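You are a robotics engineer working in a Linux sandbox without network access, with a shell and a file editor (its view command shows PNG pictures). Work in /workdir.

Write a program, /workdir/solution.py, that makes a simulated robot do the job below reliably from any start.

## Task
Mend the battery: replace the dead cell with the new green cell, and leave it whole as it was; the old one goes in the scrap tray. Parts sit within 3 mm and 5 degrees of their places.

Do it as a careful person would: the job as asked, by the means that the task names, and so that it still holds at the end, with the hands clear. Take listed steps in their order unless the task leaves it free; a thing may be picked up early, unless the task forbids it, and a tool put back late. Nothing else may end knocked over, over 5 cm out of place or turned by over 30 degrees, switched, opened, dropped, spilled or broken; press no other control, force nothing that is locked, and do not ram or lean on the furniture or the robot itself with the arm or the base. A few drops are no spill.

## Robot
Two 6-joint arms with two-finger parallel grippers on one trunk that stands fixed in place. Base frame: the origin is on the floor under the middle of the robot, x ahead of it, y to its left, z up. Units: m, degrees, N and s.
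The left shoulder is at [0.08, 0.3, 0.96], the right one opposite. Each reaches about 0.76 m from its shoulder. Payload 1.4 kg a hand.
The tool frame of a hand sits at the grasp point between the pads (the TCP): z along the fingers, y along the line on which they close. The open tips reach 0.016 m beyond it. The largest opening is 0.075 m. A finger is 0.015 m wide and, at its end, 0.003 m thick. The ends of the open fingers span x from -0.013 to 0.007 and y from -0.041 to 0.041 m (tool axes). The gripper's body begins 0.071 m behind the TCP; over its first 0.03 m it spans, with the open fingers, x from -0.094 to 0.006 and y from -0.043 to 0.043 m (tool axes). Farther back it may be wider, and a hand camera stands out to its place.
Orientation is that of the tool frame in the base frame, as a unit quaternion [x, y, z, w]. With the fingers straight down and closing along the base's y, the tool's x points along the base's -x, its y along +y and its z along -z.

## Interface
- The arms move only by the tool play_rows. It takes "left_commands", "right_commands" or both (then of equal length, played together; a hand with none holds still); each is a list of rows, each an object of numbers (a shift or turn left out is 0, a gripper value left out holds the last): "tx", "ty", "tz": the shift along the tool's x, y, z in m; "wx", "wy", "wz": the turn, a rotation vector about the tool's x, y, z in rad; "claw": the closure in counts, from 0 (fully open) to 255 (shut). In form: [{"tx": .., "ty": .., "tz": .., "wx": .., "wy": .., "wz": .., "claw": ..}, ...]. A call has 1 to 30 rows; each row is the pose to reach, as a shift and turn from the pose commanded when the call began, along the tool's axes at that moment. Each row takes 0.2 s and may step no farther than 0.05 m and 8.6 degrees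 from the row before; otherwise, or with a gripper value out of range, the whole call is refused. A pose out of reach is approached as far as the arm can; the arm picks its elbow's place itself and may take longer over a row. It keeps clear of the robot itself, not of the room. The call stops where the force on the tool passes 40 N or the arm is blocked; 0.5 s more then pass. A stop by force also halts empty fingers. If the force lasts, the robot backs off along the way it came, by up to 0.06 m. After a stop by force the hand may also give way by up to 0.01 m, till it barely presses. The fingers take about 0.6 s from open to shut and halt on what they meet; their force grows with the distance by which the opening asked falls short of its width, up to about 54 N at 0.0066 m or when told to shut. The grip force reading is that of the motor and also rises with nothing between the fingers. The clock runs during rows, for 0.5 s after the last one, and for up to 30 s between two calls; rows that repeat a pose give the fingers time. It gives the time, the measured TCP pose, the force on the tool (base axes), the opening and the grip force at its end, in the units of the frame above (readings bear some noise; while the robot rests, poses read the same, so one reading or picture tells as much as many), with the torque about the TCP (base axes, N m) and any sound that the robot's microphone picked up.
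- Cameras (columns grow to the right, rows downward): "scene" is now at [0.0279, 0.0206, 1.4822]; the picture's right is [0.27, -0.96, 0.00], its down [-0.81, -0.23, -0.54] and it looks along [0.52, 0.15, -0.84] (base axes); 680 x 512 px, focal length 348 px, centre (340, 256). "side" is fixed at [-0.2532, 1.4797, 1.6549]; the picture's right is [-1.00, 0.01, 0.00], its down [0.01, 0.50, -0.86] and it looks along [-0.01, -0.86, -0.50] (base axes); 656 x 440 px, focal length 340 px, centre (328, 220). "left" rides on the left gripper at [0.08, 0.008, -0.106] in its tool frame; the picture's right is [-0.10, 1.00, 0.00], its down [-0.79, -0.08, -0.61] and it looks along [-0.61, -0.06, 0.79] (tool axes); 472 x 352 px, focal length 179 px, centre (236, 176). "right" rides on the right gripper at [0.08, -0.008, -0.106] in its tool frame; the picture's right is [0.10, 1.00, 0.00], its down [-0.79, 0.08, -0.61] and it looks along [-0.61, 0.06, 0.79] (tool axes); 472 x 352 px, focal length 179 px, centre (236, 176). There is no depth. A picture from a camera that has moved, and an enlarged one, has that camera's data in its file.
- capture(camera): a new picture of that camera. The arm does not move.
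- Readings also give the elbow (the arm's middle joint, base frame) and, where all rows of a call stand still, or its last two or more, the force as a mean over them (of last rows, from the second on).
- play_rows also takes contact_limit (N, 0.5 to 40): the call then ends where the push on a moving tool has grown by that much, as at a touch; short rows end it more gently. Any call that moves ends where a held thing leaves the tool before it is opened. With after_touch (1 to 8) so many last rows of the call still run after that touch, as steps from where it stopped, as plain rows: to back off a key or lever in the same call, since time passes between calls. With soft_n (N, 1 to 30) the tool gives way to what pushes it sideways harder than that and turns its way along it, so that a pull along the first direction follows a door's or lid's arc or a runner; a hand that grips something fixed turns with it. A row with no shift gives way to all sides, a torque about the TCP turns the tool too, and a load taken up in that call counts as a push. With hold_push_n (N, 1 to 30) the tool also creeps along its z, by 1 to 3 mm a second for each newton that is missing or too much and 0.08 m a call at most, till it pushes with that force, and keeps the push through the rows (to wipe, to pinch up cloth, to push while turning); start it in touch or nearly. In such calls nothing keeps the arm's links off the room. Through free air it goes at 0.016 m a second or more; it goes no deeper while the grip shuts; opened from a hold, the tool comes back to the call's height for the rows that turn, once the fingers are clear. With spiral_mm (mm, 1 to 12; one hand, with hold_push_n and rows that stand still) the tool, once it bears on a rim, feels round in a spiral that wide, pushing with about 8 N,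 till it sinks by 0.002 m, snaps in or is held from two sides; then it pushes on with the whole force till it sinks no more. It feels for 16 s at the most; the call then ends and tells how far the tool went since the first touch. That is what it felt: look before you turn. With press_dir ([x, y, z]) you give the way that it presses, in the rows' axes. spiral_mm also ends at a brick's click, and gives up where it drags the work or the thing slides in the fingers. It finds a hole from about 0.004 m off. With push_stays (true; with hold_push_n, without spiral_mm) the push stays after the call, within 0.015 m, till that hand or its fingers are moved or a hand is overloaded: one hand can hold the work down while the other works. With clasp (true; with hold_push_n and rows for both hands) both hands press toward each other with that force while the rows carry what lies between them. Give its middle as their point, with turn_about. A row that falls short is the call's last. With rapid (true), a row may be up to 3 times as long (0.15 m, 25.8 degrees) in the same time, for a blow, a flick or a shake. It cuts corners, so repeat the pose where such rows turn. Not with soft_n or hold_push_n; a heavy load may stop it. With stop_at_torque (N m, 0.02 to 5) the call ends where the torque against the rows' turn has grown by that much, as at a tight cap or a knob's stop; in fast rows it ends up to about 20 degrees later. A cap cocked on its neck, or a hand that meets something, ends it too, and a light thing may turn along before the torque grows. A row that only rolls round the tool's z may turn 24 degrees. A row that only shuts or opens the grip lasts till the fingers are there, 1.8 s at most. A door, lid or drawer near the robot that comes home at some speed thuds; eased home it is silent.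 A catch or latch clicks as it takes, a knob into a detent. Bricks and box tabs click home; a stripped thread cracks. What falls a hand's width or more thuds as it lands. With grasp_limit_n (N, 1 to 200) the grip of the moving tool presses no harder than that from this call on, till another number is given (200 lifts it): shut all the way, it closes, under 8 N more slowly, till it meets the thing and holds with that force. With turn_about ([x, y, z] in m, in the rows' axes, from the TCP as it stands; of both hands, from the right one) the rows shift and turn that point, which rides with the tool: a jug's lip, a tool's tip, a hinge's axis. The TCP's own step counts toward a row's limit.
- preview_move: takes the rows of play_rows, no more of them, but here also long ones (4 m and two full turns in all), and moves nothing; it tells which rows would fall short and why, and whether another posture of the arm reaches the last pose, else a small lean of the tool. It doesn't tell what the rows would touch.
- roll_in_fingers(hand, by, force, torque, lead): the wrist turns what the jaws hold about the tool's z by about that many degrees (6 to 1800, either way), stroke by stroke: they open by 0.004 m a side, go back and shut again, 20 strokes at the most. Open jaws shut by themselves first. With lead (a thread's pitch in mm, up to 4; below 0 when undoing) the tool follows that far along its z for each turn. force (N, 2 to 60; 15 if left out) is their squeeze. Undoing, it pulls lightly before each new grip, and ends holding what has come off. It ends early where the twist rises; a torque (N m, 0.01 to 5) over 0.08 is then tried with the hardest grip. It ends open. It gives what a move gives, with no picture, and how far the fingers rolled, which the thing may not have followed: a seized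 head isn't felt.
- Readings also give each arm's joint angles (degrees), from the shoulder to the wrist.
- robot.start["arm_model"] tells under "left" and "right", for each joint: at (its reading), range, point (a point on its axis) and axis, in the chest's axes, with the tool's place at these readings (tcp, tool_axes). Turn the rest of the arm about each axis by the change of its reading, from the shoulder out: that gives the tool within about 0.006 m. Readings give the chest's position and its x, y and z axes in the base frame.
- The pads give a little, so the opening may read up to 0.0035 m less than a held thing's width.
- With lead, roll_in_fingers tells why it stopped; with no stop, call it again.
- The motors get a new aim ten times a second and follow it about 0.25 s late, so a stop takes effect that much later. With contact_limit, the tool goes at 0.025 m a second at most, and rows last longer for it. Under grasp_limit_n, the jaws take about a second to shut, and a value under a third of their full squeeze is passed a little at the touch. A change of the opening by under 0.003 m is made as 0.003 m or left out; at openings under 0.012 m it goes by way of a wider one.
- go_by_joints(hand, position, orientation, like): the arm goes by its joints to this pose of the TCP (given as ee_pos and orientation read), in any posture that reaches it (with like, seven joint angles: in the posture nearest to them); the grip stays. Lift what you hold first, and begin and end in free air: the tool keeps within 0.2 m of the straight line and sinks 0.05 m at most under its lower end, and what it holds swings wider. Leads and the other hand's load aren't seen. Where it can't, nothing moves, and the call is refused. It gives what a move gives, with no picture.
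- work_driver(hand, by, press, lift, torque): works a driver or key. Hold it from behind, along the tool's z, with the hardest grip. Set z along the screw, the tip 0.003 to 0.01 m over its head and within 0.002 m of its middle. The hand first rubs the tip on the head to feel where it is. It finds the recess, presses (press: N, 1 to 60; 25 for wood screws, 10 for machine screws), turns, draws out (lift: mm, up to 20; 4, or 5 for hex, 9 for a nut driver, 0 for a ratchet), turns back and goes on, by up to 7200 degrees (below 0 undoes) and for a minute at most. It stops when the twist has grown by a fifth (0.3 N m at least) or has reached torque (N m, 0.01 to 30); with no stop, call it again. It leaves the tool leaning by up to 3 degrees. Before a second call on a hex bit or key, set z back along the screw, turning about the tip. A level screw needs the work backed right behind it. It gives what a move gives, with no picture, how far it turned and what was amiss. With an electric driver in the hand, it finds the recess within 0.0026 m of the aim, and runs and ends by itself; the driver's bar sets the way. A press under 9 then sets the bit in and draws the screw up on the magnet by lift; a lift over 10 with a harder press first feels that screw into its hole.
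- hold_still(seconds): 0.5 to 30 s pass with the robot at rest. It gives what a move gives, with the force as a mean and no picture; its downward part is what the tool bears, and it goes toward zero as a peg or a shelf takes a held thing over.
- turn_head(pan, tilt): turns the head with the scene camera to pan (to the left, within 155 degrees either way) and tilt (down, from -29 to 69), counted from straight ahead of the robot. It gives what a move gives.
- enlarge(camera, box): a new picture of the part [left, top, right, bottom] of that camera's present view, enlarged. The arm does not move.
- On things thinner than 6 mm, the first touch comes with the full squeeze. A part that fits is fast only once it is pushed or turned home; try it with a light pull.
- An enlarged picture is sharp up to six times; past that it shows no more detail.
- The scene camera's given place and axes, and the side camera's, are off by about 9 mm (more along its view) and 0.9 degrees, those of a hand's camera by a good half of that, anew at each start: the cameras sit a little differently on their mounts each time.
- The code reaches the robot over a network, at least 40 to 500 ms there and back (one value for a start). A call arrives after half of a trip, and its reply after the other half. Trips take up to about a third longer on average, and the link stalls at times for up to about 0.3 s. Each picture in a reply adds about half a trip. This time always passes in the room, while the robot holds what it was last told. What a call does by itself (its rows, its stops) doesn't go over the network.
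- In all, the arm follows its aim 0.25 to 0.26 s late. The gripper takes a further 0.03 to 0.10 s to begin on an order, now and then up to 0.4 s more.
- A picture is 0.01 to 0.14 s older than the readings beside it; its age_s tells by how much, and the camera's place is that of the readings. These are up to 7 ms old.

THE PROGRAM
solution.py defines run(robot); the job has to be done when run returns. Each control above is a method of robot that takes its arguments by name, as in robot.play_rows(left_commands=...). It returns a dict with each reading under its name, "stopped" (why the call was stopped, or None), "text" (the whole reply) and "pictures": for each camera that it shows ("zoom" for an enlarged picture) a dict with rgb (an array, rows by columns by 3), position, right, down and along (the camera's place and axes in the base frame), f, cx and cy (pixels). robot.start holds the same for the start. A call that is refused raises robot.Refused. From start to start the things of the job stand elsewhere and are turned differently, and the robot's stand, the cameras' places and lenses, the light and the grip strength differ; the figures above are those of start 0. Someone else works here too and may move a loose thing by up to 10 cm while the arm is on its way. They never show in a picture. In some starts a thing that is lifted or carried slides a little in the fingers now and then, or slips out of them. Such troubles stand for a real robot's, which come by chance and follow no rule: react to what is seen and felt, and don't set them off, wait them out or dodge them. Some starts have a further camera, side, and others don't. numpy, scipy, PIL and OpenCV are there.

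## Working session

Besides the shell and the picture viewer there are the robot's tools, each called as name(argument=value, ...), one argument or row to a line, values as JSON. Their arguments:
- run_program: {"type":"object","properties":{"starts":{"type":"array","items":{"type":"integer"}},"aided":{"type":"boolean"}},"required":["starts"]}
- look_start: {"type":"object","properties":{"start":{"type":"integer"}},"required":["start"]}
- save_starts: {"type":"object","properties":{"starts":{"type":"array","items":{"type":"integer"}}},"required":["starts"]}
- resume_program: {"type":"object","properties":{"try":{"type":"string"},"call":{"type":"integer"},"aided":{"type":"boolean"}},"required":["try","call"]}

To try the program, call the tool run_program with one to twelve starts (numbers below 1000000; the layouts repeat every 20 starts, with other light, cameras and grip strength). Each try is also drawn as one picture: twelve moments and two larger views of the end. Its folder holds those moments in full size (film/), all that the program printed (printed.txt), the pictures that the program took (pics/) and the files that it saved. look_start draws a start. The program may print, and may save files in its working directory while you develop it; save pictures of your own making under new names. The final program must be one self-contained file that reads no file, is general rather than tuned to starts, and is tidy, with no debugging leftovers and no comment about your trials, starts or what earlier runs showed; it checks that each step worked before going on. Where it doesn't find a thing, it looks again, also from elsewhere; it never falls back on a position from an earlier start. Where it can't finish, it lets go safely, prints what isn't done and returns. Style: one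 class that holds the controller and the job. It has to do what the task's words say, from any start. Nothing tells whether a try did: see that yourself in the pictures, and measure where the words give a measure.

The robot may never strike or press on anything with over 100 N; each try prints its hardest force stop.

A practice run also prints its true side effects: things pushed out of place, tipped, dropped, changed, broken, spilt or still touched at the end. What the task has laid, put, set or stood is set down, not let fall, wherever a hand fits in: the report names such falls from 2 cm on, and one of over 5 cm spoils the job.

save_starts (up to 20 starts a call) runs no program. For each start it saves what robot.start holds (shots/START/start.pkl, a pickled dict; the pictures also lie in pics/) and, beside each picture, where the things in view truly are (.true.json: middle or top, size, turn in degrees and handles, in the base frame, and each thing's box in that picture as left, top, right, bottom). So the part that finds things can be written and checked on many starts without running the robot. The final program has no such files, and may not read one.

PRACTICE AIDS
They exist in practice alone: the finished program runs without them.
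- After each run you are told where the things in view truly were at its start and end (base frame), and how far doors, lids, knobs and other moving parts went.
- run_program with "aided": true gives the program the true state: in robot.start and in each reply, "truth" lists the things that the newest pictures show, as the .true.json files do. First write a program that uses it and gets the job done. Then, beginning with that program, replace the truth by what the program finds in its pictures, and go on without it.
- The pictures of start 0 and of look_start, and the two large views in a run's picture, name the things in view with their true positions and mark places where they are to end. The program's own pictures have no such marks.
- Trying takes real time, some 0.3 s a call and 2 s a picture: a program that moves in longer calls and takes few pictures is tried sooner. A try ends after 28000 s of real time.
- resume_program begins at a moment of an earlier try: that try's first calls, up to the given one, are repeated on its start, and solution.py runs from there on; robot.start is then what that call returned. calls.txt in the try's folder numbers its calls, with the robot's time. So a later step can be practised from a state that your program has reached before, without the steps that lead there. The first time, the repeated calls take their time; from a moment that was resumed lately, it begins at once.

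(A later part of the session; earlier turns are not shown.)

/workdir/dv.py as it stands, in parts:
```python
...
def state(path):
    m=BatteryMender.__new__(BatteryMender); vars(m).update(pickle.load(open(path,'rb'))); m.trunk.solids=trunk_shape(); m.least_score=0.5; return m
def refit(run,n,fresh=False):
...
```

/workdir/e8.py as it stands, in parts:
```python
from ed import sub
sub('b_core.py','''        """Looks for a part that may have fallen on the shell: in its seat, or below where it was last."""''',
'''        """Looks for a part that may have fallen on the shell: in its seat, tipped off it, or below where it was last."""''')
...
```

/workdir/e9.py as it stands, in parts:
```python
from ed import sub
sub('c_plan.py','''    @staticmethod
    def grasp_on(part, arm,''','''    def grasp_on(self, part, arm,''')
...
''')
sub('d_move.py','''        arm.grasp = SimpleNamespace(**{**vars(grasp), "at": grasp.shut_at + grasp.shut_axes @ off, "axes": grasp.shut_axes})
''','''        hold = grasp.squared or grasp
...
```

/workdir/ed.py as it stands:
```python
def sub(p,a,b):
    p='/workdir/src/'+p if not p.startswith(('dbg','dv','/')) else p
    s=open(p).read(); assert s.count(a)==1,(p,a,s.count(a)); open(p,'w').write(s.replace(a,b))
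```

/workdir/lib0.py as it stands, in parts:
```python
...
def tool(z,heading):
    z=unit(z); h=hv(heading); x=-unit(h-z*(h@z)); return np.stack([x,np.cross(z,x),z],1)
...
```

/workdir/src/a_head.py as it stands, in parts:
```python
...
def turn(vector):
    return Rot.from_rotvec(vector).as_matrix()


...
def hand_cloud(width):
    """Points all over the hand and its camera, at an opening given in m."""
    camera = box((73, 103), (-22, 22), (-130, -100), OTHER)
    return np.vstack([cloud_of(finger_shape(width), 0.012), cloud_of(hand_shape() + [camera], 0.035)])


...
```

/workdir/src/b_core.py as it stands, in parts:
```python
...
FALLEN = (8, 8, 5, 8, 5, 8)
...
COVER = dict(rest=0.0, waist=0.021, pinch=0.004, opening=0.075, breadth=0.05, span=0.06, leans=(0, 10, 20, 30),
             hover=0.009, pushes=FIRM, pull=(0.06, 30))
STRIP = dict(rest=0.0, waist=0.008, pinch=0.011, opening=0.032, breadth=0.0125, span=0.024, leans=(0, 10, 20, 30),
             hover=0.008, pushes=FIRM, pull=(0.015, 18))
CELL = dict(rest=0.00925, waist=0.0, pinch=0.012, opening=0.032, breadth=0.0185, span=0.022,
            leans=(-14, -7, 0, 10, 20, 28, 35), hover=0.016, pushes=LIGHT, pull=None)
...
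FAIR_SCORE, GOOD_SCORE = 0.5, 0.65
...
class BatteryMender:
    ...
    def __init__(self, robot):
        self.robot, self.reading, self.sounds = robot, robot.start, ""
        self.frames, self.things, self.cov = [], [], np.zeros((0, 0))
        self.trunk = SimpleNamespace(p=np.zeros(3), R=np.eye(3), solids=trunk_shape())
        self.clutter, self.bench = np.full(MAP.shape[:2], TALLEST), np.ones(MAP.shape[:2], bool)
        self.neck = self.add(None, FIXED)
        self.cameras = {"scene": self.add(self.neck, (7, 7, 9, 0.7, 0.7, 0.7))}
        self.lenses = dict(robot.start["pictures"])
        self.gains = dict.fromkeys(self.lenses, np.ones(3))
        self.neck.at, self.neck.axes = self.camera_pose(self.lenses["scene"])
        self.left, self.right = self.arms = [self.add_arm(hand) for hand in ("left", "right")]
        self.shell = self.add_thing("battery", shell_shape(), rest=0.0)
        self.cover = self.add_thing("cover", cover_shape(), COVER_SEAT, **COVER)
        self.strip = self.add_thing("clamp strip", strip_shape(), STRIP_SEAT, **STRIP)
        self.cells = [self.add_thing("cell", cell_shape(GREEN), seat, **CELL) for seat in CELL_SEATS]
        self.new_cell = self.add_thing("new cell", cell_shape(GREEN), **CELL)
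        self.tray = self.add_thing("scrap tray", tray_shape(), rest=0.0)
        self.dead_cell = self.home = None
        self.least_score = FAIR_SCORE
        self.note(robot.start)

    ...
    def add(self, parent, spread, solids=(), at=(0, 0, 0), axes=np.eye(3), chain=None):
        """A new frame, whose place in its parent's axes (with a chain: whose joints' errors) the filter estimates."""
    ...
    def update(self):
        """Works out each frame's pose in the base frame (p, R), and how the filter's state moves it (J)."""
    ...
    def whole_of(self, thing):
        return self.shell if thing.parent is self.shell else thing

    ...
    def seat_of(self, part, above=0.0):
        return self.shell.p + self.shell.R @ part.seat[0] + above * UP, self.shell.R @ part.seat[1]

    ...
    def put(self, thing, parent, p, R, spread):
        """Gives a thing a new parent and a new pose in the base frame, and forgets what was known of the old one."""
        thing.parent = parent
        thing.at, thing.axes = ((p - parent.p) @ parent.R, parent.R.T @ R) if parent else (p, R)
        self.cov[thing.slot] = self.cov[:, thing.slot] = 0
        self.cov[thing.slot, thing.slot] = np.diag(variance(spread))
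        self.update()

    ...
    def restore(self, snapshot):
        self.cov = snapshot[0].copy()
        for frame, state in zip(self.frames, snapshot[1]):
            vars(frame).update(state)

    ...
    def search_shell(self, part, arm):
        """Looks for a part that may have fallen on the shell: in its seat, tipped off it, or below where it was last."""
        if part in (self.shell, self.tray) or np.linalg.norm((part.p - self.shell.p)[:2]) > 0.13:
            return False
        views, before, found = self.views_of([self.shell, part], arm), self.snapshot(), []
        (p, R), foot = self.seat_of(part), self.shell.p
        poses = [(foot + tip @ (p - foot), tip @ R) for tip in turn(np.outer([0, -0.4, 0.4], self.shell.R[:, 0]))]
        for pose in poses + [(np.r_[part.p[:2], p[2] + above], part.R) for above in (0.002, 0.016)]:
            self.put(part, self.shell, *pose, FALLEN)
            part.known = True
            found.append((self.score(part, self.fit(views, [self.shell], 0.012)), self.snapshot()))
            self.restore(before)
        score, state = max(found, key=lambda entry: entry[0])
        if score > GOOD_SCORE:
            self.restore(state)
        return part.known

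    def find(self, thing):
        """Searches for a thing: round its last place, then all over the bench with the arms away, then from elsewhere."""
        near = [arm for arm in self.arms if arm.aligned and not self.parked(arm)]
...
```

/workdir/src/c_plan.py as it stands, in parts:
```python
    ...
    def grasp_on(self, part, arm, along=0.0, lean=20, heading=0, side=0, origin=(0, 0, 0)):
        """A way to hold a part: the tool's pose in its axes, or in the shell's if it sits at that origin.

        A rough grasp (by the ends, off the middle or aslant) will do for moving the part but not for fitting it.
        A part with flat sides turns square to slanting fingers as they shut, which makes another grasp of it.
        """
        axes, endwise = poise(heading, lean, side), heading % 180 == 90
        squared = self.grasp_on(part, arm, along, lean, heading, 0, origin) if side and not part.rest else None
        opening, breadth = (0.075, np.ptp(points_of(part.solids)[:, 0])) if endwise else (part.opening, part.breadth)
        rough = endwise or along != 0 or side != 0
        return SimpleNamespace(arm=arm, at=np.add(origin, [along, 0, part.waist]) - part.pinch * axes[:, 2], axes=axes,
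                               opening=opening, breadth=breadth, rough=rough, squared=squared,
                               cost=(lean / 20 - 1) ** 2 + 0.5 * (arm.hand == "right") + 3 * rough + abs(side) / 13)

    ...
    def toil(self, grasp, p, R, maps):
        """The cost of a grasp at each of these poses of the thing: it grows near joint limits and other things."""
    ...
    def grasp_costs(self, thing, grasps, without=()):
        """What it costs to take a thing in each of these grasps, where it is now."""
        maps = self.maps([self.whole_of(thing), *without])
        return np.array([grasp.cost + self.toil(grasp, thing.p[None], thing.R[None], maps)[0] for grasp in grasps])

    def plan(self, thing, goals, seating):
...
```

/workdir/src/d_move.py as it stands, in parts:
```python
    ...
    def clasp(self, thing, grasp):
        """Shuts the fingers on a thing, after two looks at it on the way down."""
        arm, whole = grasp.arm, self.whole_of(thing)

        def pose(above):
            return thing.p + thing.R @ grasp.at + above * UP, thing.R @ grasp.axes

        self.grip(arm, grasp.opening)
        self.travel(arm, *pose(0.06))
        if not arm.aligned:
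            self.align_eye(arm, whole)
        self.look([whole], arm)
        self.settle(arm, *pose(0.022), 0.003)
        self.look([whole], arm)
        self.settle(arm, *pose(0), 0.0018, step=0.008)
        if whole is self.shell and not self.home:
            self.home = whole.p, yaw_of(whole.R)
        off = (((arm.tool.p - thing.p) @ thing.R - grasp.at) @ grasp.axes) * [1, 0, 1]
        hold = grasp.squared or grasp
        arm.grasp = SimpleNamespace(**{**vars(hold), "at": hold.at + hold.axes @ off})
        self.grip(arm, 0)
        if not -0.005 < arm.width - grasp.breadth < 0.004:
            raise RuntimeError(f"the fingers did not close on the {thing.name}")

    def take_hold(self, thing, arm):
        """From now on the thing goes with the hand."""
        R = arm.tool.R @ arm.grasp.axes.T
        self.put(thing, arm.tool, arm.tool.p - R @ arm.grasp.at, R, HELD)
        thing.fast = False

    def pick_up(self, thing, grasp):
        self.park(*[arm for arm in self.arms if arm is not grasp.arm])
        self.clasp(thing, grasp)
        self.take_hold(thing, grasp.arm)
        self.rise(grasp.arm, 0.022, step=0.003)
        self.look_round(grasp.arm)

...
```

View /workdir/v/m.png

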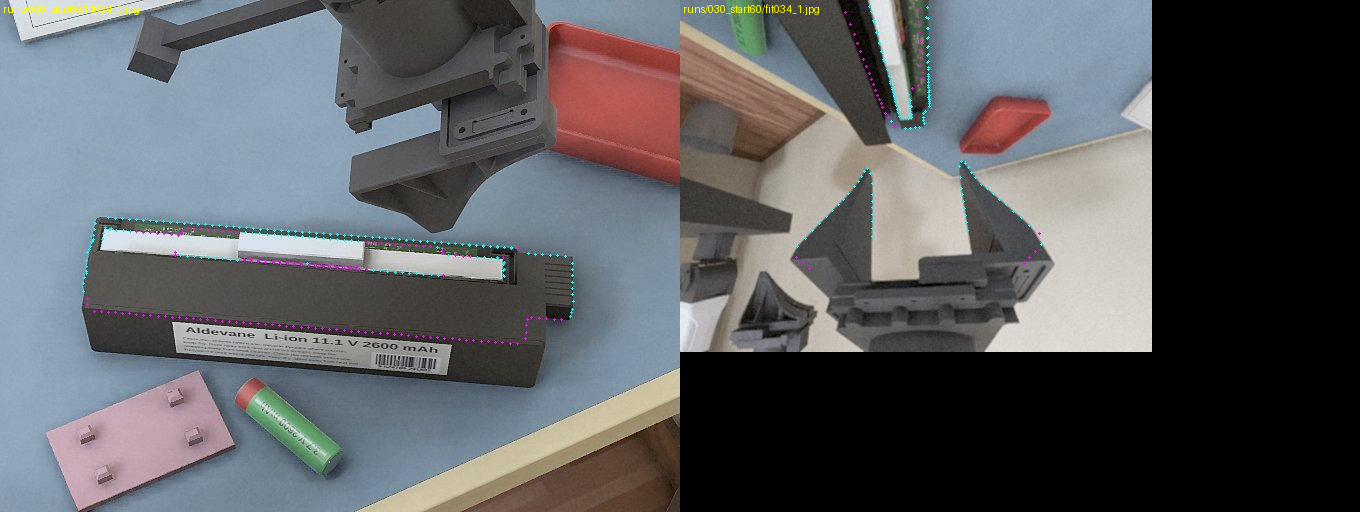

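```bash
cd /workdir && cat > e10.py <<'E'
from ed import sub
sub('b_core.py','''        (p, R), foot = self.seat_of(part), self.shell.p
        poses = [(foot + tip @ (p - foot), tip @ R) for tip in turn(np.outer([0, -0.4, 0.4], self.shell.R[:, 0]))]
        for pose in poses + [(np.r_[part.p[:2], p[2] + above], part.R) for above in (0.002, 0.016)]:
''','''        (p, R), roll = self.seat_of(part), 0 if part.rest else 0.35
        tipped = [(p + self.shell.R @ (0, 0.014 * side, 0.008), R @ turn((-roll * side, 0, 0))) for side in (-1, 1)]
        for pose in [(p, R)] + tipped + [(np.r_[part.p[:2], p[2] + above], part.R) for above in (0.002, 0.016)]:
''')
sub('b_core.py','''        if score > GOOD_SCORE:
            self.restore(state)
        return part.known
''','''        if score > GOOD_SCORE:
            self.restore(state)
            if abs(part.at[1]) > 0.03:
                self.put(part, None, part.p, part.R, FALLEN)
        return part.known
''')
sub('c_plan.py','''        rough = endwise or along != 0 or side != 0
        return SimpleNamespace(arm=arm, at=np.add(origin, [along, 0, part.waist]) - part.pinch * axes[:, 2], axes=axes,
                               opening=opening, breadth=breadth, rough=rough, squared=squared,
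''','''        at, rough = (along, 0, part.waist) - part.pinch * axes[:, 2], endwise or along != 0 or side != 0
        at[2] = max(at[2], 0.001 - part.rest - (hand_cloud(opening) @ axes[2]).min())
        return SimpleNamespace(arm=arm, at=origin + at, axes=axes, opening=opening, breadth=breadth, rough=rough,
                               squared=squared, name=(part.name, arm.hand, along, lean, heading, side),
''')
sub('c_plan.py','''        """What it costs to take a thing in each of these grasps, where it is now."""
        maps = self.maps([self.whole_of(thing), *without])
        return np.array([grasp.cost + self.toil(grasp, thing.p[None], thing.R[None], maps)[0] for grasp in grasps])
''','''        """What it costs to take a thing in each of these grasps, where it is now. One that has failed costs more."""
        maps = self.maps([self.whole_of(thing), *without])
        return np.array([grasp.cost + self.failed.count(grasp.name) + self.toil(grasp, thing.p[None], thing.R[None], maps)[0]
                         for grasp in grasps])
''')
sub('d_move.py','''        self.clasp(thing, grasp)
        self.take_hold(thing, grasp.arm)
''','''        self.failed.append(grasp.name)
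        self.clasp(thing, grasp)
        self.failed.pop()
        self.take_hold(thing, grasp.arm)
''')
sub('b_core.py','''        self.least_score = FAIR_SCORE
        self.note''','''        self.least_score, self.failed = FAIR_SCORE, []
        self.note''')
E
python3 e10.py; sed -i 's/m.least_score=0.5; return m/m.least_score=0.5; m.failed=[]; return m/' dv.py
cat > t48.py <<'E'
from dv import *
m=state('states/0.pkl')
for part,H in ((m.cover,COVER),(m.strip,STRIP),(m.new_cell,CELL)):
    vars(part).update(H)
    for lean,side in product((-14,0,20,30,35),(0,13)):
        g=m.grasp_on(part,m.left,0,lean,0,side); print(part.name,lean,side,'lift',round(1000*(g.at[2]-(part.waist-part.pinch*g.axes[2,2])),1),end='; ')
    print()
E
python3 t48.py
```

```text
cover -14 0 lift 0.0; cover -14 13 lift 1.2; cover 0 0 lift 0.0; cover 0 13 lift 0.7; cover 20 0 lift 0.0; cover 20 13 lift 2.1; cover 30 0 lift 0.0; cover 30 13 lift 2.2; cover 35 0 lift 0.0; cover 35 13 lift 2.1; 
clamp strip -14 0 lift 0.0; clamp strip -14 13 lift 2.7; clamp strip 0 0 lift 0.0; clamp strip 0 13 lift 2.1; clamp strip 20 0 lift 0.0; clamp strip 20 13 lift 3.8; clamp strip 30 0 lift 0.4; clamp strip 30 13 lift 4.4; clamp strip 35 0 lift 0.7; clamp strip 35 13 lift 4.6; 
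new cell -14 0 lift 0.0; new cell -14 13 lift 0.5; new cell 0 0 lift 0.0; new cell 0 13 lift 0.0; new cell 20 0 lift 0.0; new cell 20 13 lift 1.7; new cell 30 0 lift 0.0; new cell 30 13 lift 2.3; new cell 35 0 lift 0.0; new cell 35 13 lift 2.6; 
```

```bash
cd /workdir && python3 - <<'E'
from ed import sub
sub('d_move.py','''        off = (((arm.tool.p - thing.p) @ thing.R - grasp.at) @ grasp.axes) * [1, 0, 1]
        hold = grasp.squared or grasp
''','''        hold = grasp.squared or grasp
        off = (((arm.tool.p - thing.p) @ thing.R - hold.at) @ hold.axes) * [1, 0, 1]
''')
E
./mk.sh x3.py; export OMP_NUM_THREADS=1 OPENBLAS_NUM_THREADS=1; (python3 sim.py cell,strip,cover '[4]' 0 5 > a.txt &  python3 sim.py battery '[1]' 10 15 > b.txt; wait); cat a.txt b.txt | cut -c1-420
```

```text
0 4 OK 32s battery:l>0.48,0.19,-75 cover:l~>0.56,0.26,-75 clamp:l~>0.35,0.34,30 dead:l>0.65,0.02,-45 MOVED new cell [347. 115.] 130 MOVED clamp strip [331. 288.] 34 MOVED cover [567. 307.] -68 battery:l>0.48,0.24,-25   
5 4 OK 17s battery:l>0.50,0.12,-71 cover:l~>0.54,0.23,-60 clamp:l~>0.43,0.05,-45 dead:l>0.65,0.05,-15 MOVED new cell [336. 236.] -2 MOVED clamp strip [361. 113.] -41 MOVED cover [520. 286.] -55 battery:l>0.49,0.23,-51   
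10 1 OK 25s MOVED battery [566. 255.] -40 battery:l>0.51,0.24,-90 cover:l~>0.41,0.39,-90 clamp:l~>0.57,0.27,-90 dead:l>0.63,0.03,-17 battery:l>0.57,0.26,-40   
15 1 OK 27s MOVED battery [567. 234.] -67 battery:l>0.50,0.24,-87 cover:l~>0.53,0.50,-60 clamp:l~>0.41,0.31,-75 dead:l>0.63,-0.07,-30 battery:l>0.56,0.23,-67   
```

run_program(
  starts=[71,73,74,75,76,77,78,79,80,81,82,83],
)

```text
start 71: the program ran to its end; ended at 567 s after 388 calls; force stops 0; side effects: none; picture: runs/031_start71/film.png
truly, at the start (base frame, m): battery shell middle [0.577, 0.253, 0.755], turned -53.0 degrees; green cell middle [0.421, 0.158, 0.749], turned -71.0 degrees; black battery cover middle [0.568, 0.265, 0.766], turned -53.0 degrees; scrap tray top [0.55, 0.103, 0.744], turned 46.0 degrees; cradle middle [0.334, 0.299, 0.747], turned -45.0 degrees; blue bumper middle [0.212, 0.404, 0.747], turned -45.0 degrees; red bumper middle [0.18, 0.437, 0.747], turned -45.0 degrees; red controller card middle [0.294, 0.502, 0.786], turned -45.0 degrees; yellow bumper middle [0.147, 0.47, 0.747], turned -45.0 degrees; white dust filter middle [0.253, 0.543, 0.79], turned -45.0 degrees; fan rack middle [0.253, 0.543, 0.75], turned -45.0 degrees; green bumper middle [0.115, 0.502, 0.747], turned -45.0 degrees; case fan middle [0.215, 0.581, 0.781], turned -45.0 degrees; scrap tray middle [0.55, 0.103, 0.752], turned 46.0 degrees
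truly, at the end (base frame, m): battery shell middle [0.582, 0.255, 0.755], turned -52.0 degrees; green cell middle [0.569, 0.263, 0.757], turned -52.0 degrees; black battery cover middle [0.573, 0.267, 0.766], turned -52.0 degrees; dead cell middle [0.55, 0.105, 0.753], turned 46.0 degrees; scrap tray top [0.55, 0.103, 0.744], turned 46.0 degrees; red controller card middle [0.294, 0.502, 0.786], turned -45.0 degrees; white dust filter middle [0.253, 0.543, 0.79], turned -45.0 degrees; blue bumper middle [0.212, 0.404, 0.747], turned -45.0 degrees; red bumper middle [0.18, 0.437, 0.747], turned -45.0 degrees; yellow bumper middle [0.147, 0.47, 0.747], turned -45.0 degrees; case fan middle [0.215, 0.581, 0.781], turned -45.0 degrees; green bumper middle [0.115, 0.502, 0.747], turned -45.0 degrees; fan rack middle [0.253, 0.543, 0.75], turned -45.0 degrees; cradle middle [0.334, 0.299, 0.747], turned -45.0 degrees; drive store base middle [0.066, 0.702, 0.814], turned -45.0 degrees; top bar middle [0.144, 0.78, 0.753], turned -45.0 degrees
Trouble: the battery slipped out of the fingers
Trouble: the battery is not where it should be
Trouble: the cover is not where it should be
Trouble: the dead cell slipped out of the fingers
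The battery is mended, and the dead cell is in the scrap tray.

start 73: the program ran to its end; ended at 403 s after 263 calls; force stops 0; side effects: none; picture: runs/031_start73/film.png
truly, at the start (base frame, m): battery shell middle [0.543, 0.16, 0.755], turned -31.0 degrees; green cell middle [0.356, 0.156, 0.749], turned -17.0 degrees; black battery cover middle [0.53, 0.168, 0.766], turned -31.0 degrees; scrap tray top [0.435, 0.047, 0.744], turned -145.0 degrees; cradle middle [0.264, 0.228, 0.747], turned -45.0 degrees; red controller card middle [0.224, 0.431, 0.786], turned -45.0 degrees; scrap tray middle [0.435, 0.047, 0.752], turned -145.0 degrees; red bumper middle [0.109, 0.366, 0.747], turned -45.0 degrees; white dust filter middle [0.182, 0.472, 0.79], turned -45.0 degrees; fan rack middle [0.182, 0.472, 0.75], turned -45.0 degrees; yellow bumper middle [0.076, 0.399, 0.747], turned -45.0 degrees; case fan middle [0.144, 0.511, 0.781], turned -45.0 degrees; green bumper middle [0.044, 0.431, 0.747], turned -45.0 degrees; leaflet middle [0.674, 0.385, 0.873], turned -28.0 degrees
truly, at the end (base frame, m): battery shell middle [0.541, 0.159, 0.755], turned -30.0 degrees; black battery cover middle [0.528, 0.167, 0.766], turned -30.0 degrees; dead cell middle [0.436, 0.048, 0.753], turned 35.0 degrees; scrap tray top [0.435, 0.047, 0.744], turned -144.0 degrees; red controller card middle [0.224, 0.431, 0.786], turned -45.0 degrees; white dust filter middle [0.182, 0.472, 0.79], turned -45.0 degrees; case fan middle [0.144, 0.511, 0.781], turned -45.0 degrees; fan rack middle [0.182, 0.472, 0.75], turned -45.0 degrees; red bumper middle [0.109, 0.366, 0.747], turned -45.0 degrees; yellow bumper middle [0.076, 0.399, 0.747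], turned -45.0 degrees; green bumper middle [0.044, 0.431, 0.747], turned -45.0 degrees; cradle middle [0.264, 0.228, 0.747], turned -45.0 degrees; drive store base middle [-0.005, 0.631, 0.814], turned -45.0 degrees; scrap tray middle [0.435, 0.047, 0.752], turned -144.0 degrees; top bar middle [0.073, 0.709, 0.753], turned -45.0 degrees; leaflet middle [0.21, 0.846, 0.873], turned -45.0 degrees
The battery is mended, and the dead cell is in the scrap tray.

start 74: the program ran to its end; ended at 397 s after 306 calls; force stops 0; side effects: none; picture: runs/031_start74/film.png
truly, at the start (base frame, m): battery shell middle [0.39, 0.313, 0.755], turned -32.0 degrees; green cell middle [0.202, 0.307, 0.749], turned -138.0 degrees; black battery cover middle [0.378, 0.321, 0.766], turned -32.0 degrees; scrap tray top [0.538, 0.153, 0.744], turned -133.0 degrees; red controller card middle [0.224, 0.431, 0.786], turned -45.0 degrees; white dust filter middle [0.182, 0.472, 0.79], turned -45.0 degrees; fan rack middle [0.182, 0.472, 0.75], turned -45.0 degrees; case fan middle [0.144, 0.511, 0.781], turned -45.0 degrees; cradle middle [0.264, 0.228, 0.747], turned -45.0 degrees; red bumper middle [0.109, 0.366, 0.747], turned -45.0 degrees; yellow bumper middle [0.076, 0.399, 0.747], turned -45.0 degrees; scrap tray middle [0.538, 0.153, 0.752], turned -133.0 degrees; green bumper middle [0.044, 0.431, 0.747], turned -45.0 degrees; leaflet middle [0.722, 0.288, 0.873], turned -53.0 degrees
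truly, at the end (base frame, m): battery shell middle [0.389, 0.318, 0.755], turned -31.0 degrees; black battery cover middle [0.376, 0.326, 0.766], turned -31.0 degrees; dead cell middle [0.54, 0.152, 0.753], turned 47.0 degrees; scrap tray top [0.538, 0.153, 0.744], turned -133.0 degrees; red controller card middle [0.224, 0.431, 0.786], turned -45.0 degrees; white dust filter middle [0.182, 0.472, 0.79], turned -45.0 degrees; case fan middle [0.144, 0.511, 0.781], turned -45.0 degrees; fan rack middle [0.182, 0.472, 0.75], turned -45.0 degrees; red bumper middle [0.109, 0.366, 0.747], turned -45.0 degrees; yellow bumper middle [0.076, 0.399, 0.747], turned -45.0 degrees; green bumper middle [0.044, 0.431, 0.747], turned -45.0 degrees; cradle middle [0.264, 0.228, 0.747], turned -45.0 degrees; drive store base middle [-0.005, 0.631, 0.814], turned -45.0 degrees; top bar middle [0.073, 0.709, 0.753], turned -45.0 degrees; leaflet middle [0.21, 0.846, 0.873], turned -45.0 degrees
The battery is mended, and the dead cell is in the scrap tray.

start 75: the program ran to its end; ended at 339 s after 283 calls; force stops 0; side effects: none; picture: runs/031_start75/film.png
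truly, at the start (base frame, m): battery shell middle [0.497, 0.247, 0.755], turned -62.0 degrees; green cell middle [0.407, 0.146, 0.749], turned -172.0 degrees; black battery cover middle [0.49, 0.26, 0.766], turned -62.0 degrees; scrap tray top [0.628, -0.072, 0.744], turned -45.0 degrees; red controller card middle [0.294, 0.431, 0.786], turned -45.0 degrees; white dust filter middle [0.253, 0.472, 0.79], turned -45.0 degrees; blue bumper middle [0.212, 0.334, 0.747], turned -45.0 degrees; cradle middle [0.334, 0.228, 0.747], turned -45.0 degrees; fan rack middle [0.253, 0.472, 0.75], turned -45.0 degrees; red bumper middle [0.18, 0.366, 0.747], turned -45.0 degrees; case fan middle [0.215, 0.511, 0.781], turned -45.0 degrees; yellow bumper middle [0.147, 0.399, 0.747], turned -45.0 degrees; green bumper middle [0.115, 0.431, 0.747], turned -45.0 degrees; scrap tray middle [0.628, -0.072, 0.752], turned -45.0 degrees; drive store base middle [0.066, 0.631, 0.814], turned -45.0 degrees
truly, at the end (base frame, m): battery shell middle [0.499, 0.249, 0.755], turned -61.0 degrees; green cell middle [0.487, 0.259, 0.757], turned -61.0 degrees; black battery cover middle [0.492, 0.262, 0.766], turned -61.0 degrees; dead cell middle [0.62, -0.062, 0.753], turned -44.0 degrees; scrap tray top [0.628, -0.072, 0.744], turned -45.0 degrees; red controller card middle [0.294, 0.431, 0.786], turned -45.0 degrees; white dust filter middle [0.253, 0.472, 0.79], turned -45.0 degrees; case fan middle [0.215, 0.511, 0.781], turned -45.0 degrees; fan rack middle [0.253, 0.472, 0.75], turned -45.0 degrees; yellow bumper middle [0.147, 0.399, 0.747], turned -45.0 degrees; red bumper middle [0.18, 0.366, 0.747], turned -45.0 degrees; green bumper middle [0.115, 0.431, 0.747], turned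 -45.0 degrees; blue bumper middle [0.212, 0.334, 0.747], turned -45.0 degrees; drive store base middle [0.066, 0.631, 0.814], turned -45.0 degrees; cradle middle [0.334, 0.228, 0.747], turned -45.0 degrees; top bar middle [0.144, 0.709, 0.753], turned -45.0 degrees
The battery is mended, and the dead cell is in the scrap tray.

start 76: the program ran to its end; ended at 286 s after 240 calls; force stops 0; side effects: none; picture: runs/031_start76/film.png
truly, at the start (base frame, m): battery shell middle [0.466, 0.164, 0.755], turned -64.0 degrees; green cell middle [0.369, -0.021, 0.749], turned -12.0 degrees; black battery cover middle [0.459, 0.178, 0.766], turned -64.0 degrees; scrap tray top [0.569, -0.116, 0.744], turned -77.0 degrees; red controller card middle [0.294, 0.29, 0.786], turned -45.0 degrees; white dust filter middle [0.253, 0.331, 0.79], turned -45.0 degrees; blue bumper middle [0.212, 0.192, 0.747], turned -45.0 degrees; fan rack middle [0.253, 0.331, 0.75], turned -45.0 degrees; cradle middle [0.334, 0.087, 0.747], turned -45.0 degrees; case fan middle [0.215, 0.369, 0.781], turned -45.0 degrees; red bumper middle [0.18, 0.225, 0.747], turned -45.0 degrees; yellow bumper middle [0.147, 0.257, 0.747], turned -45.0 degrees; scrap tray middle [0.569, -0.116, 0.752], turned -77.0 degrees; drive store base middle [0.076, 0.458, 0.822], turned -27.0 degrees; top bar middle [0.144, 0.568, 0.753], turned -45.0 degrees
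truly, at the end (base frame, m): battery shell middle [0.467, 0.179, 0.755], turned -62.0 degrees; green cell middle [0.455, 0.19, 0.757], turned -62.0 degrees; black battery cover middle [0.46, 0.193, 0.766], turned -62.0 degrees; dead cell middle [0.571, -0.117, 0.753], turned -62.0 degrees; scrap tray top [0.569, -0.116, 0.744], turned -77.0 degrees; case fan middle [0.215, 0.369, 0.781], turned -45.0 degrees; white dust filter middle [0.253, 0.331, 0.79], turned -45.0 degrees; red controller card middle [0.294, 0.29, 0.786], turned -45.0 degrees; fan rack middle [0.253, 0.331, 0.75], turned -45.0 degrees; drive store base middle [0.076, 0.458, 0.822], turned -27.0 degrees; top bar middle [0.144, 0.568, 0.753], turned -45.0 degrees; leaflet middle [0.281, 0.705, 0.873], turned -45.0 degrees; red bumper middle [0.18, 0.225, 0.747], turned -45.0 degrees; blue bumper middle [0.212, 0.192, 0.747], turned -45.0 degrees; cradle middle [0.334, 0.087, 0.747], turned -45.0 degrees; scrap tray middle [0.569, -0.116, 0.752], turned -77.0 degrees
Trouble: the dead cell is not where it should be
The battery is mended, and the dead cell is in the scrap tray.

start 77: the program ran to its end; ended at 347 s after 311 calls; force stops 0; side effects: none; picture: runs/031_start77/film.png
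truly, at the start (base frame, m): battery shell middle [0.564, 0.261, 0.755], turned -77.0 degrees; green cell middle [0.423, 0.409, 0.749], turned -110.0 degrees; black battery cover middle [0.56, 0.275, 0.766], turned -77.0 degrees; scrap tray top [0.628, -0.001, 0.744], turned -45.0 degrees; cradle middle [0.334, 0.299, 0.747], turned -45.0 degrees; red controller card middle [0.294, 0.502, 0.786], turned -45.0 degrees; blue bumper middle [0.212, 0.404, 0.747], turned -45.0 degrees; red bumper middle [0.18, 0.437, 0.747], turned -45.0 degrees; white dust filter middle [0.253, 0.543, 0.79], turned -45.0 degrees; yellow bumper middle [0.147, 0.47, 0.747], turned -45.0 degrees; fan rack middle [0.253, 0.543, 0.75], turned -45.0 degrees; case fan middle [0.215, 0.581, 0.781], turned -45.0 degrees; green bumper middle [0.115, 0.502, 0.747], turned -45.0 degrees; black knurled nut middle [0.053, 0.547, 0.748], turned -45.0 degrees; leaflet middle [0.664, 0.475, 0.873], turned -44.0 degrees; scrap tray middle [0.628, -0.001, 0.752], turned -45.0 degrees
truly, at the end (base frame, m): battery shell middle [0.565, 0.262, 0.755], turned -76.0 degrees; green cell middle [0.557, 0.275, 0.757], turned -76.0 degrees; black battery cover middle [0.561, 0.276, 0.766], turned -76.0 degrees; dead cell middle [0.629, -0.003, 0.753], turned -47.0 degrees; scrap tray top [0.628, -0.001, 0.744], turned -45.0 degrees; red controller card middle [0.294, 0.502, 0.786], turned -45.0 degrees; white dust filter middle [0.253, 0.543, 0.79], turned -45.0 degrees; red bumper middle [0.18, 0.437, 0.747], turned -45.0 degrees; blue bumper middle [0.212, 0.404, 0.747], turned -45.0 degrees; yellow bumper middle [0.147, 0.47, 0.747], turned -45.0 degrees; case fan middle [0.215, 0.581, 0.781], turned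 -45.0 degrees; fan rack middle [0.253, 0.543, 0.75], turned -45.0 degrees; green bumper middle [0.115, 0.502, 0.747], turned -45.0 degrees; cradle middle [0.334, 0.299, 0.747], turned -45.0 degrees; drive store base middle [0.066, 0.702, 0.814], turned -45.0 degrees; top bar middle [0.144, 0.78, 0.753], turned -45.0 degrees
Trouble: the new cell is not where it should be
Trouble: the new cell slipped out of the fingers
The battery is mended, and the dead cell is in the scrap tray.

start 78: the program ran to its end; ended at 408 s after 278 calls; force stops 0; side effects: none; picture: runs/031_start78/film.png
truly, at the start (base frame, m): battery shell middle [0.516, 0.221, 0.755], turned -55.0 degrees; green cell middle [0.416, 0.089, 0.749], turned 4.0 degrees; black battery cover middle [0.507, 0.234, 0.766], turned -55.0 degrees; scrap tray top [0.628, -0.072, 0.744], turned -45.0 degrees; cradle middle [0.334, 0.228, 0.747], turned -45.0 degrees; blue bumper middle [0.212, 0.334, 0.747], turned -45.0 degrees; red controller card middle [0.294, 0.431, 0.786], turned -45.0 degrees; red bumper middle [0.18, 0.366, 0.747], turned -45.0 degrees; white dust filter middle [0.253, 0.472, 0.79], turned -45.0 degrees; yellow bumper middle [0.147, 0.399, 0.747], turned -45.0 degrees; fan rack middle [0.253, 0.472, 0.75], turned -45.0 degrees; case fan middle [0.215, 0.511, 0.781], turned -45.0 degrees; green bumper middle [0.115, 0.431, 0.747], turned -45.0 degrees; scrap tray middle [0.628, -0.072, 0.752], turned -45.0 degrees; leaflet middle [0.721, 0.358, 0.873], turned -58.0 degrees
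truly, at the end (base frame, m): battery shell middle [0.518, 0.217, 0.755], turned -55.0 degrees; green cell middle [0.505, 0.226, 0.757], turned -55.0 degrees; black battery cover middle [0.509, 0.229, 0.766], turned -55.0 degrees; dead cell middle [0.627, -0.069, 0.753], turned -30.0 degrees; scrap tray top [0.628, -0.072, 0.744], turned -45.0 degrees; red controller card middle [0.294, 0.431, 0.786], turned -45.0 degrees; white dust filter middle [0.253, 0.472, 0.79], turned -45.0 degrees; case fan middle [0.215, 0.511, 0.781], turned -45.0 degrees; fan rack middle [0.253, 0.472, 0.75], turned -45.0 degrees; red bumper middle [0.18, 0.366, 0.747], turned -45.0 degrees; yellow bumper middle [0.147, 0.399, 0.747], turned -45.0 degrees; blue bumper middle [0.212, 0.334, 0.747], turned -45.0 degrees; green bumper middle [0.115, 0.431, 0.747], turned -45.0 degrees; cradle middle [0.334, 0.228, 0.747], turned -45.0 degrees; drive store base middle [0.066, 0.631, 0.814], turned -45.0 degrees; top bar middle [0.144, 0.709, 0.753], turned -45.0 degrees
The battery is mended, and the dead cell is in the scrap tray.

start 79: the program ran to its end; ended at 378 s after 281 calls; force stops 0; side effects: none; picture: runs/031_start79/film.png
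truly, at the start (base frame, m): battery shell middle [0.464, 0.268, 0.755], turned -40.0 degrees; green cell middle [0.317, 0.169, 0.749], turned 95.0 degrees; black battery cover middle [0.453, 0.278, 0.766], turned -40.0 degrees; scrap tray top [0.653, -0.01, 0.744], turned 134.0 degrees; red controller card middle [0.33, 0.396, 0.786], turned -45.0 degrees; white dust filter middle [0.289, 0.437, 0.79], turned -45.0 degrees; blue bumper middle [0.247, 0.298, 0.747], turned -45.0 degrees; red bumper middle [0.215, 0.331, 0.747], turned -45.0 degrees; cradle middle [0.37, 0.193, 0.747], turned -45.0 degrees; case fan middle [0.25, 0.475, 0.781], turned -45.0 degrees; fan rack middle [0.289, 0.437, 0.75], turned -45.0 degrees; yellow bumper middle [0.182, 0.363, 0.747], turned -45.0 degrees; green bumper middle [0.15, 0.396, 0.747], turned -45.0 degrees; scrap tray middle [0.653, -0.01, 0.752], turned 134.0 degrees
truly, at the end (base frame, m): battery shell middle [0.466, 0.274, 0.755], turned -39.0 degrees; black battery cover middle [0.455, 0.283, 0.766], turned -39.0 degrees; dead cell middle [0.658, -0.005, 0.753], turned -31.0 degrees; scrap tray top [0.653, -0.01, 0.744], turned 134.0 degrees; case fan middle [0.25, 0.475, 0.781], turned -45.0 degrees; white dust filter middle [0.289, 0.437, 0.79], turned -45.0 degrees; red controller card middle [0.33, 0.396, 0.786], turned -45.0 degrees; green bumper middle [0.15, 0.396, 0.747], turned -45.0 degrees; yellow bumper middle [0.182, 0.363, 0.747], turned -45.0 degrees; fan rack middle [0.289, 0.437, 0.75], turned -45.0 degrees; red bumper middle [0.215, 0.331, 0.747], turned -45.0 degrees; blue bumper middle [0.247, 0.298, 0.747], turned -45.0 degrees; drive store base middle [0.101, 0.596, 0.814], turned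 -45.0 degrees; top bar middle [0.179, 0.674, 0.753], turned -45.0 degrees; cradle middle [0.37, 0.193, 0.747], turned -45.0 degrees; leaflet middle [0.316, 0.811, 0.873], turned -45.0 degrees
The battery is mended, and the dead cell is in the scrap tray.

start 80: the program ran to its end; ended at 403 s after 276 calls; force stops 0; side effects: none; picture: runs/031_start80/film.png
truly, at the start (base frame, m): battery shell middle [0.487, 0.237, 0.755], turned -25.0 degrees; green cell middle [0.381, 0.15, 0.749], turned 66.0 degrees; black battery cover middle [0.473, 0.244, 0.766], turned -25.0 degrees; scrap tray top [0.64, 0.035, 0.744], turned 90.0 degrees; red controller card middle [0.294, 0.431, 0.786], turned -45.0 degrees; blue bumper middle [0.212, 0.334, 0.747], turned -45.0 degrees; white dust filter middle [0.253, 0.472, 0.79], turned -45.0 degrees; red bumper middle [0.18, 0.366, 0.747], turned -45.0 degrees; cradle middle [0.334, 0.228, 0.747], turned -45.0 degrees; yellow bumper middle [0.147, 0.399, 0.747], turned -45.0 degrees; case fan middle [0.215, 0.511, 0.781], turned -45.0 degrees; fan rack middle [0.253, 0.472, 0.75], turned -45.0 degrees; green bumper middle [0.115, 0.431, 0.747], turned -45.0 degrees; black knurled nut middle [0.053, 0.476, 0.748], turned -45.0 degrees; scrap tray middle [0.64, 0.035, 0.752], turned 90.0 degrees
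truly, at the end (base frame, m): battery shell middle [0.484, 0.235, 0.755], turned -25.0 degrees; green cell middle [0.468, 0.236, 0.757], turned -25.0 degrees; black battery cover middle [0.47, 0.241, 0.766], turned -25.0 degrees; dead cell middle [0.639, 0.05, 0.753], turned -44.0 degrees; scrap tray top [0.64, 0.035, 0.744], turned 90.0 degrees; white dust filter middle [0.253, 0.472, 0.79], turned -45.0 degrees; red controller card middle [0.294, 0.431, 0.786], turned -45.0 degrees; case fan middle [0.215, 0.511, 0.781], turned -45.0 degrees; fan rack middle [0.253, 0.472, 0.75], turned -45.0 degrees; yellow bumper middle [0.147, 0.399, 0.747], turned -45.0 degrees; red bumper middle [0.18, 0.366, 0.747], turned -45.0 degrees; green bumper middle [0.115, 0.431, 0.747], turned -45.0 degrees; blue bumper middle [0.212, 0.334, 0.747], turned -45.0 degrees; black knurled nut middle [0.053, 0.476, 0.748], turned -45.0 degrees; drive store base middle [0.066, 0.631, 0.814], turned -45.0 degrees; cradle middle [0.334, 0.228, 0.747], turned -45.0 degrees
The battery is mended, and the dead cell is in the scrap tray.

start 81: the program ran to its end; ended at 308 s after 240 calls; force stops 0; side effects: none; picture: runs/031_start81/film.png
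truly, at the start (base frame, m): battery shell middle [0.494, 0.2, 0.755], turned -82.0 degrees; green cell middle [0.403, 0.065, 0.749], turned 177.0 degrees; black battery cover middle [0.492, 0.215, 0.766], turned -82.0 degrees; scrap tray top [0.588, -0.014, 0.744], turned -19.0 degrees; cradle middle [0.299, 0.193, 0.747], turned -45.0 degrees; red controller card middle [0.259, 0.396, 0.786], turned -45.0 degrees; blue bumper middle [0.177, 0.298, 0.747], turned -45.0 degrees; white dust filter middle [0.218, 0.437, 0.79], turned -45.0 degrees; fan rack middle [0.218, 0.437, 0.75], turned -45.0 degrees; yellow bumper middle [0.112, 0.363, 0.747], turned -45.0 degrees; case fan middle [0.18, 0.475, 0.781], turned -45.0 degrees; scrap tray middle [0.588, -0.014, 0.752], turned -19.0 degrees; green bumper middle [0.079, 0.396, 0.747], turned -45.0 degrees
truly, at the end (base frame, m): battery shell middle [0.489, 0.206, 0.755], turned -81.0 degrees; green cell middle [0.482, 0.22, 0.757], turned -81.0 degrees; black battery cover middle [0.487, 0.221, 0.766], turned -81.0 degrees; dead cell middle [0.592, -0.015, 0.753], turned -19.0 degrees; scrap tray top [0.588, -0.014, 0.744], turned -19.0 degrees; white dust filter middle [0.218, 0.437, 0.79], turned -45.0 degrees; red controller card middle [0.259, 0.396, 0.786], turned -45.0 degrees; case fan middle [0.18, 0.475, 0.781], turned -45.0 degrees; fan rack middle [0.218, 0.437, 0.75], turned -45.0 degrees; yellow bumper middle [0.112, 0.363, 0.747], turned -45.0 degrees; green bumper middle [0.079, 0.396, 0.747], turned -45.0 degrees; blue bumper middle [0.177, 0.298, 0.747], turned -45.0 degrees; drive store base middle [0.03, 0.596, 0.814], turned -45.0 degrees; top bar middle [0.108, 0.674, 0.753], turned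 -45.0 degrees; cradle middle [0.299, 0.193, 0.747], turned -45.0 degrees; leaflet middle [0.245, 0.811, 0.873], turned -45.0 degrees
The battery is mended, and the dead cell is in the scrap tray.

start 82: the program ran to its end; ended at 338 s after 272 calls; force stops 0; side effects: none; picture: runs/031_start82/film.png
truly, at the start (base frame, m): battery shell middle [0.485, 0.209, 0.755], turned -16.0 degrees; green cell middle [0.344, 0.119, 0.752], turned 145.0 degrees; black battery cover middle [0.471, 0.213, 0.766], turned -16.0 degrees; scrap tray top [0.407, 0.047, 0.744], turned 43.0 degrees; scrap tray middle [0.407, 0.047, 0.752], turned 43.0 degrees; red controller card middle [0.259, 0.396, 0.786], turned -45.0 degrees; cradle middle [0.296, 0.168, 0.747], turned -50.0 degrees; white dust filter middle [0.218, 0.437, 0.79], turned -45.0 degrees; blue bumper middle [0.177, 0.298, 0.747], turned -45.0 degrees; fan rack middle [0.218, 0.437, 0.75], turned -45.0 degrees; case fan middle [0.18, 0.475, 0.781], turned -45.0 degrees; yellow bumper middle [0.112, 0.363, 0.747], turned -45.0 degrees; green bumper middle [0.079, 0.396, 0.747], turned -45.0 degrees; leaflet middle [0.716, 0.284, 0.873], turned -44.0 degrees
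truly, at the end (base frame, m): battery shell middle [0.487, 0.202, 0.755], turned -16.0 degrees; green cell middle [0.471, 0.201, 0.757], turned -16.0 degrees; black battery cover middle [0.472, 0.206, 0.766], turned -16.0 degrees; dead cell middle [0.409, 0.047, 0.753], turned 43.0 degrees; scrap tray top [0.407, 0.047, 0.744], turned 43.0 degrees; red controller card middle [0.259, 0.396, 0.786], turned -45.0 degrees; white dust filter middle [0.218, 0.437, 0.79], turned -45.0 degrees; case fan middle [0.18, 0.475, 0.781], turned -45.0 degrees; fan rack middle [0.218, 0.437, 0.75], turned -45.0 degrees; yellow bumper middle [0.112, 0.363, 0.747], turned -45.0 degrees; blue bumper middle [0.177, 0.298, 0.747], turned -45.0 degrees; green bumper middle [0.079, 0.396, 0.747], turned -45.0 degrees; drive store base middle [0.03, 0.596, 0.814], turned -45.0 degrees; top bar middle [0.108, 0.674, 0.753], turned -45.0 degrees; scrap tray middle [0.407, 0.047, 0.752], turned 43.0 degrees; cradle middle [0.296, 0.168, 0.747], turned -50.0 degrees
The battery is mended, and the dead cell is in the scrap tray.

start 83: the program ran to its end; ended at 349 s after 275 calls; force stops 0; side effects: none; picture: runs/031_start83/film.png
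truly, at the start (base frame, m): battery shell middle [0.441, 0.044, 0.755], turned -59.0 degrees; green cell middle [0.527, 0.114, 0.749], turned 15.0 degrees; black battery cover middle [0.434, 0.057, 0.766], turned -59.0 degrees; scrap tray top [0.593, -0.107, 0.744], turned -45.0 degrees; cradle middle [0.299, 0.193, 0.747], turned -45.0 degrees; blue bumper middle [0.177, 0.298, 0.747], turned -45.0 degrees; red controller card middle [0.259, 0.396, 0.786], turned -45.0 degrees; scrap tray middle [0.593, -0.107, 0.752], turned -45.0 degrees; white dust filter middle [0.218, 0.437, 0.79], turned -45.0 degrees; yellow bumper middle [0.112, 0.363, 0.747], turned -45.0 degrees; fan rack middle [0.218, 0.437, 0.75], turned -45.0 degrees; case fan middle [0.18, 0.475, 0.781], turned -45.0 degrees; green bumper middle [0.079, 0.396, 0.747], turned -45.0 degrees
truly, at the end (base frame, m): battery shell middle [0.444, 0.053, 0.755], turned -58.0 degrees; green cell middle [0.432, 0.063, 0.757], turned -58.0 degrees; black battery cover middle [0.436, 0.066, 0.766], turned -58.0 degrees; dead cell middle [0.599, -0.11, 0.753], turned 166.0 degrees; scrap tray top [0.593, -0.109, 0.744], turned -45.0 degrees; red controller card middle [0.259, 0.396, 0.786], turned -45.0 degrees; white dust filter middle [0.218, 0.437, 0.79], turned -45.0 degrees; case fan middle [0.18, 0.475, 0.781], turned -45.0 degrees; fan rack middle [0.218, 0.437, 0.75], turned -45.0 degrees; yellow bumper middle [0.112, 0.363, 0.747], turned -45.0 degrees; blue bumper middle [0.177, 0.298, 0.747], turned -45.0 degrees; green bumper middle [0.079, 0.396, 0.747], turned -45.0 degrees; drive store base middle [0.03, 0.596, 0.814], turned -45.0 degrees; cradle middle [0.299, 0.193, 0.747], turned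 -45.0 degrees; top bar middle [0.108, 0.674, 0.753], turned -45.0 degrees; leaflet middle [0.245, 0.811, 0.873], turned -45.0 degrees
Trouble: the new cell is not where it should be
The battery is mended, and the dead cell is in the scrap tray.
```

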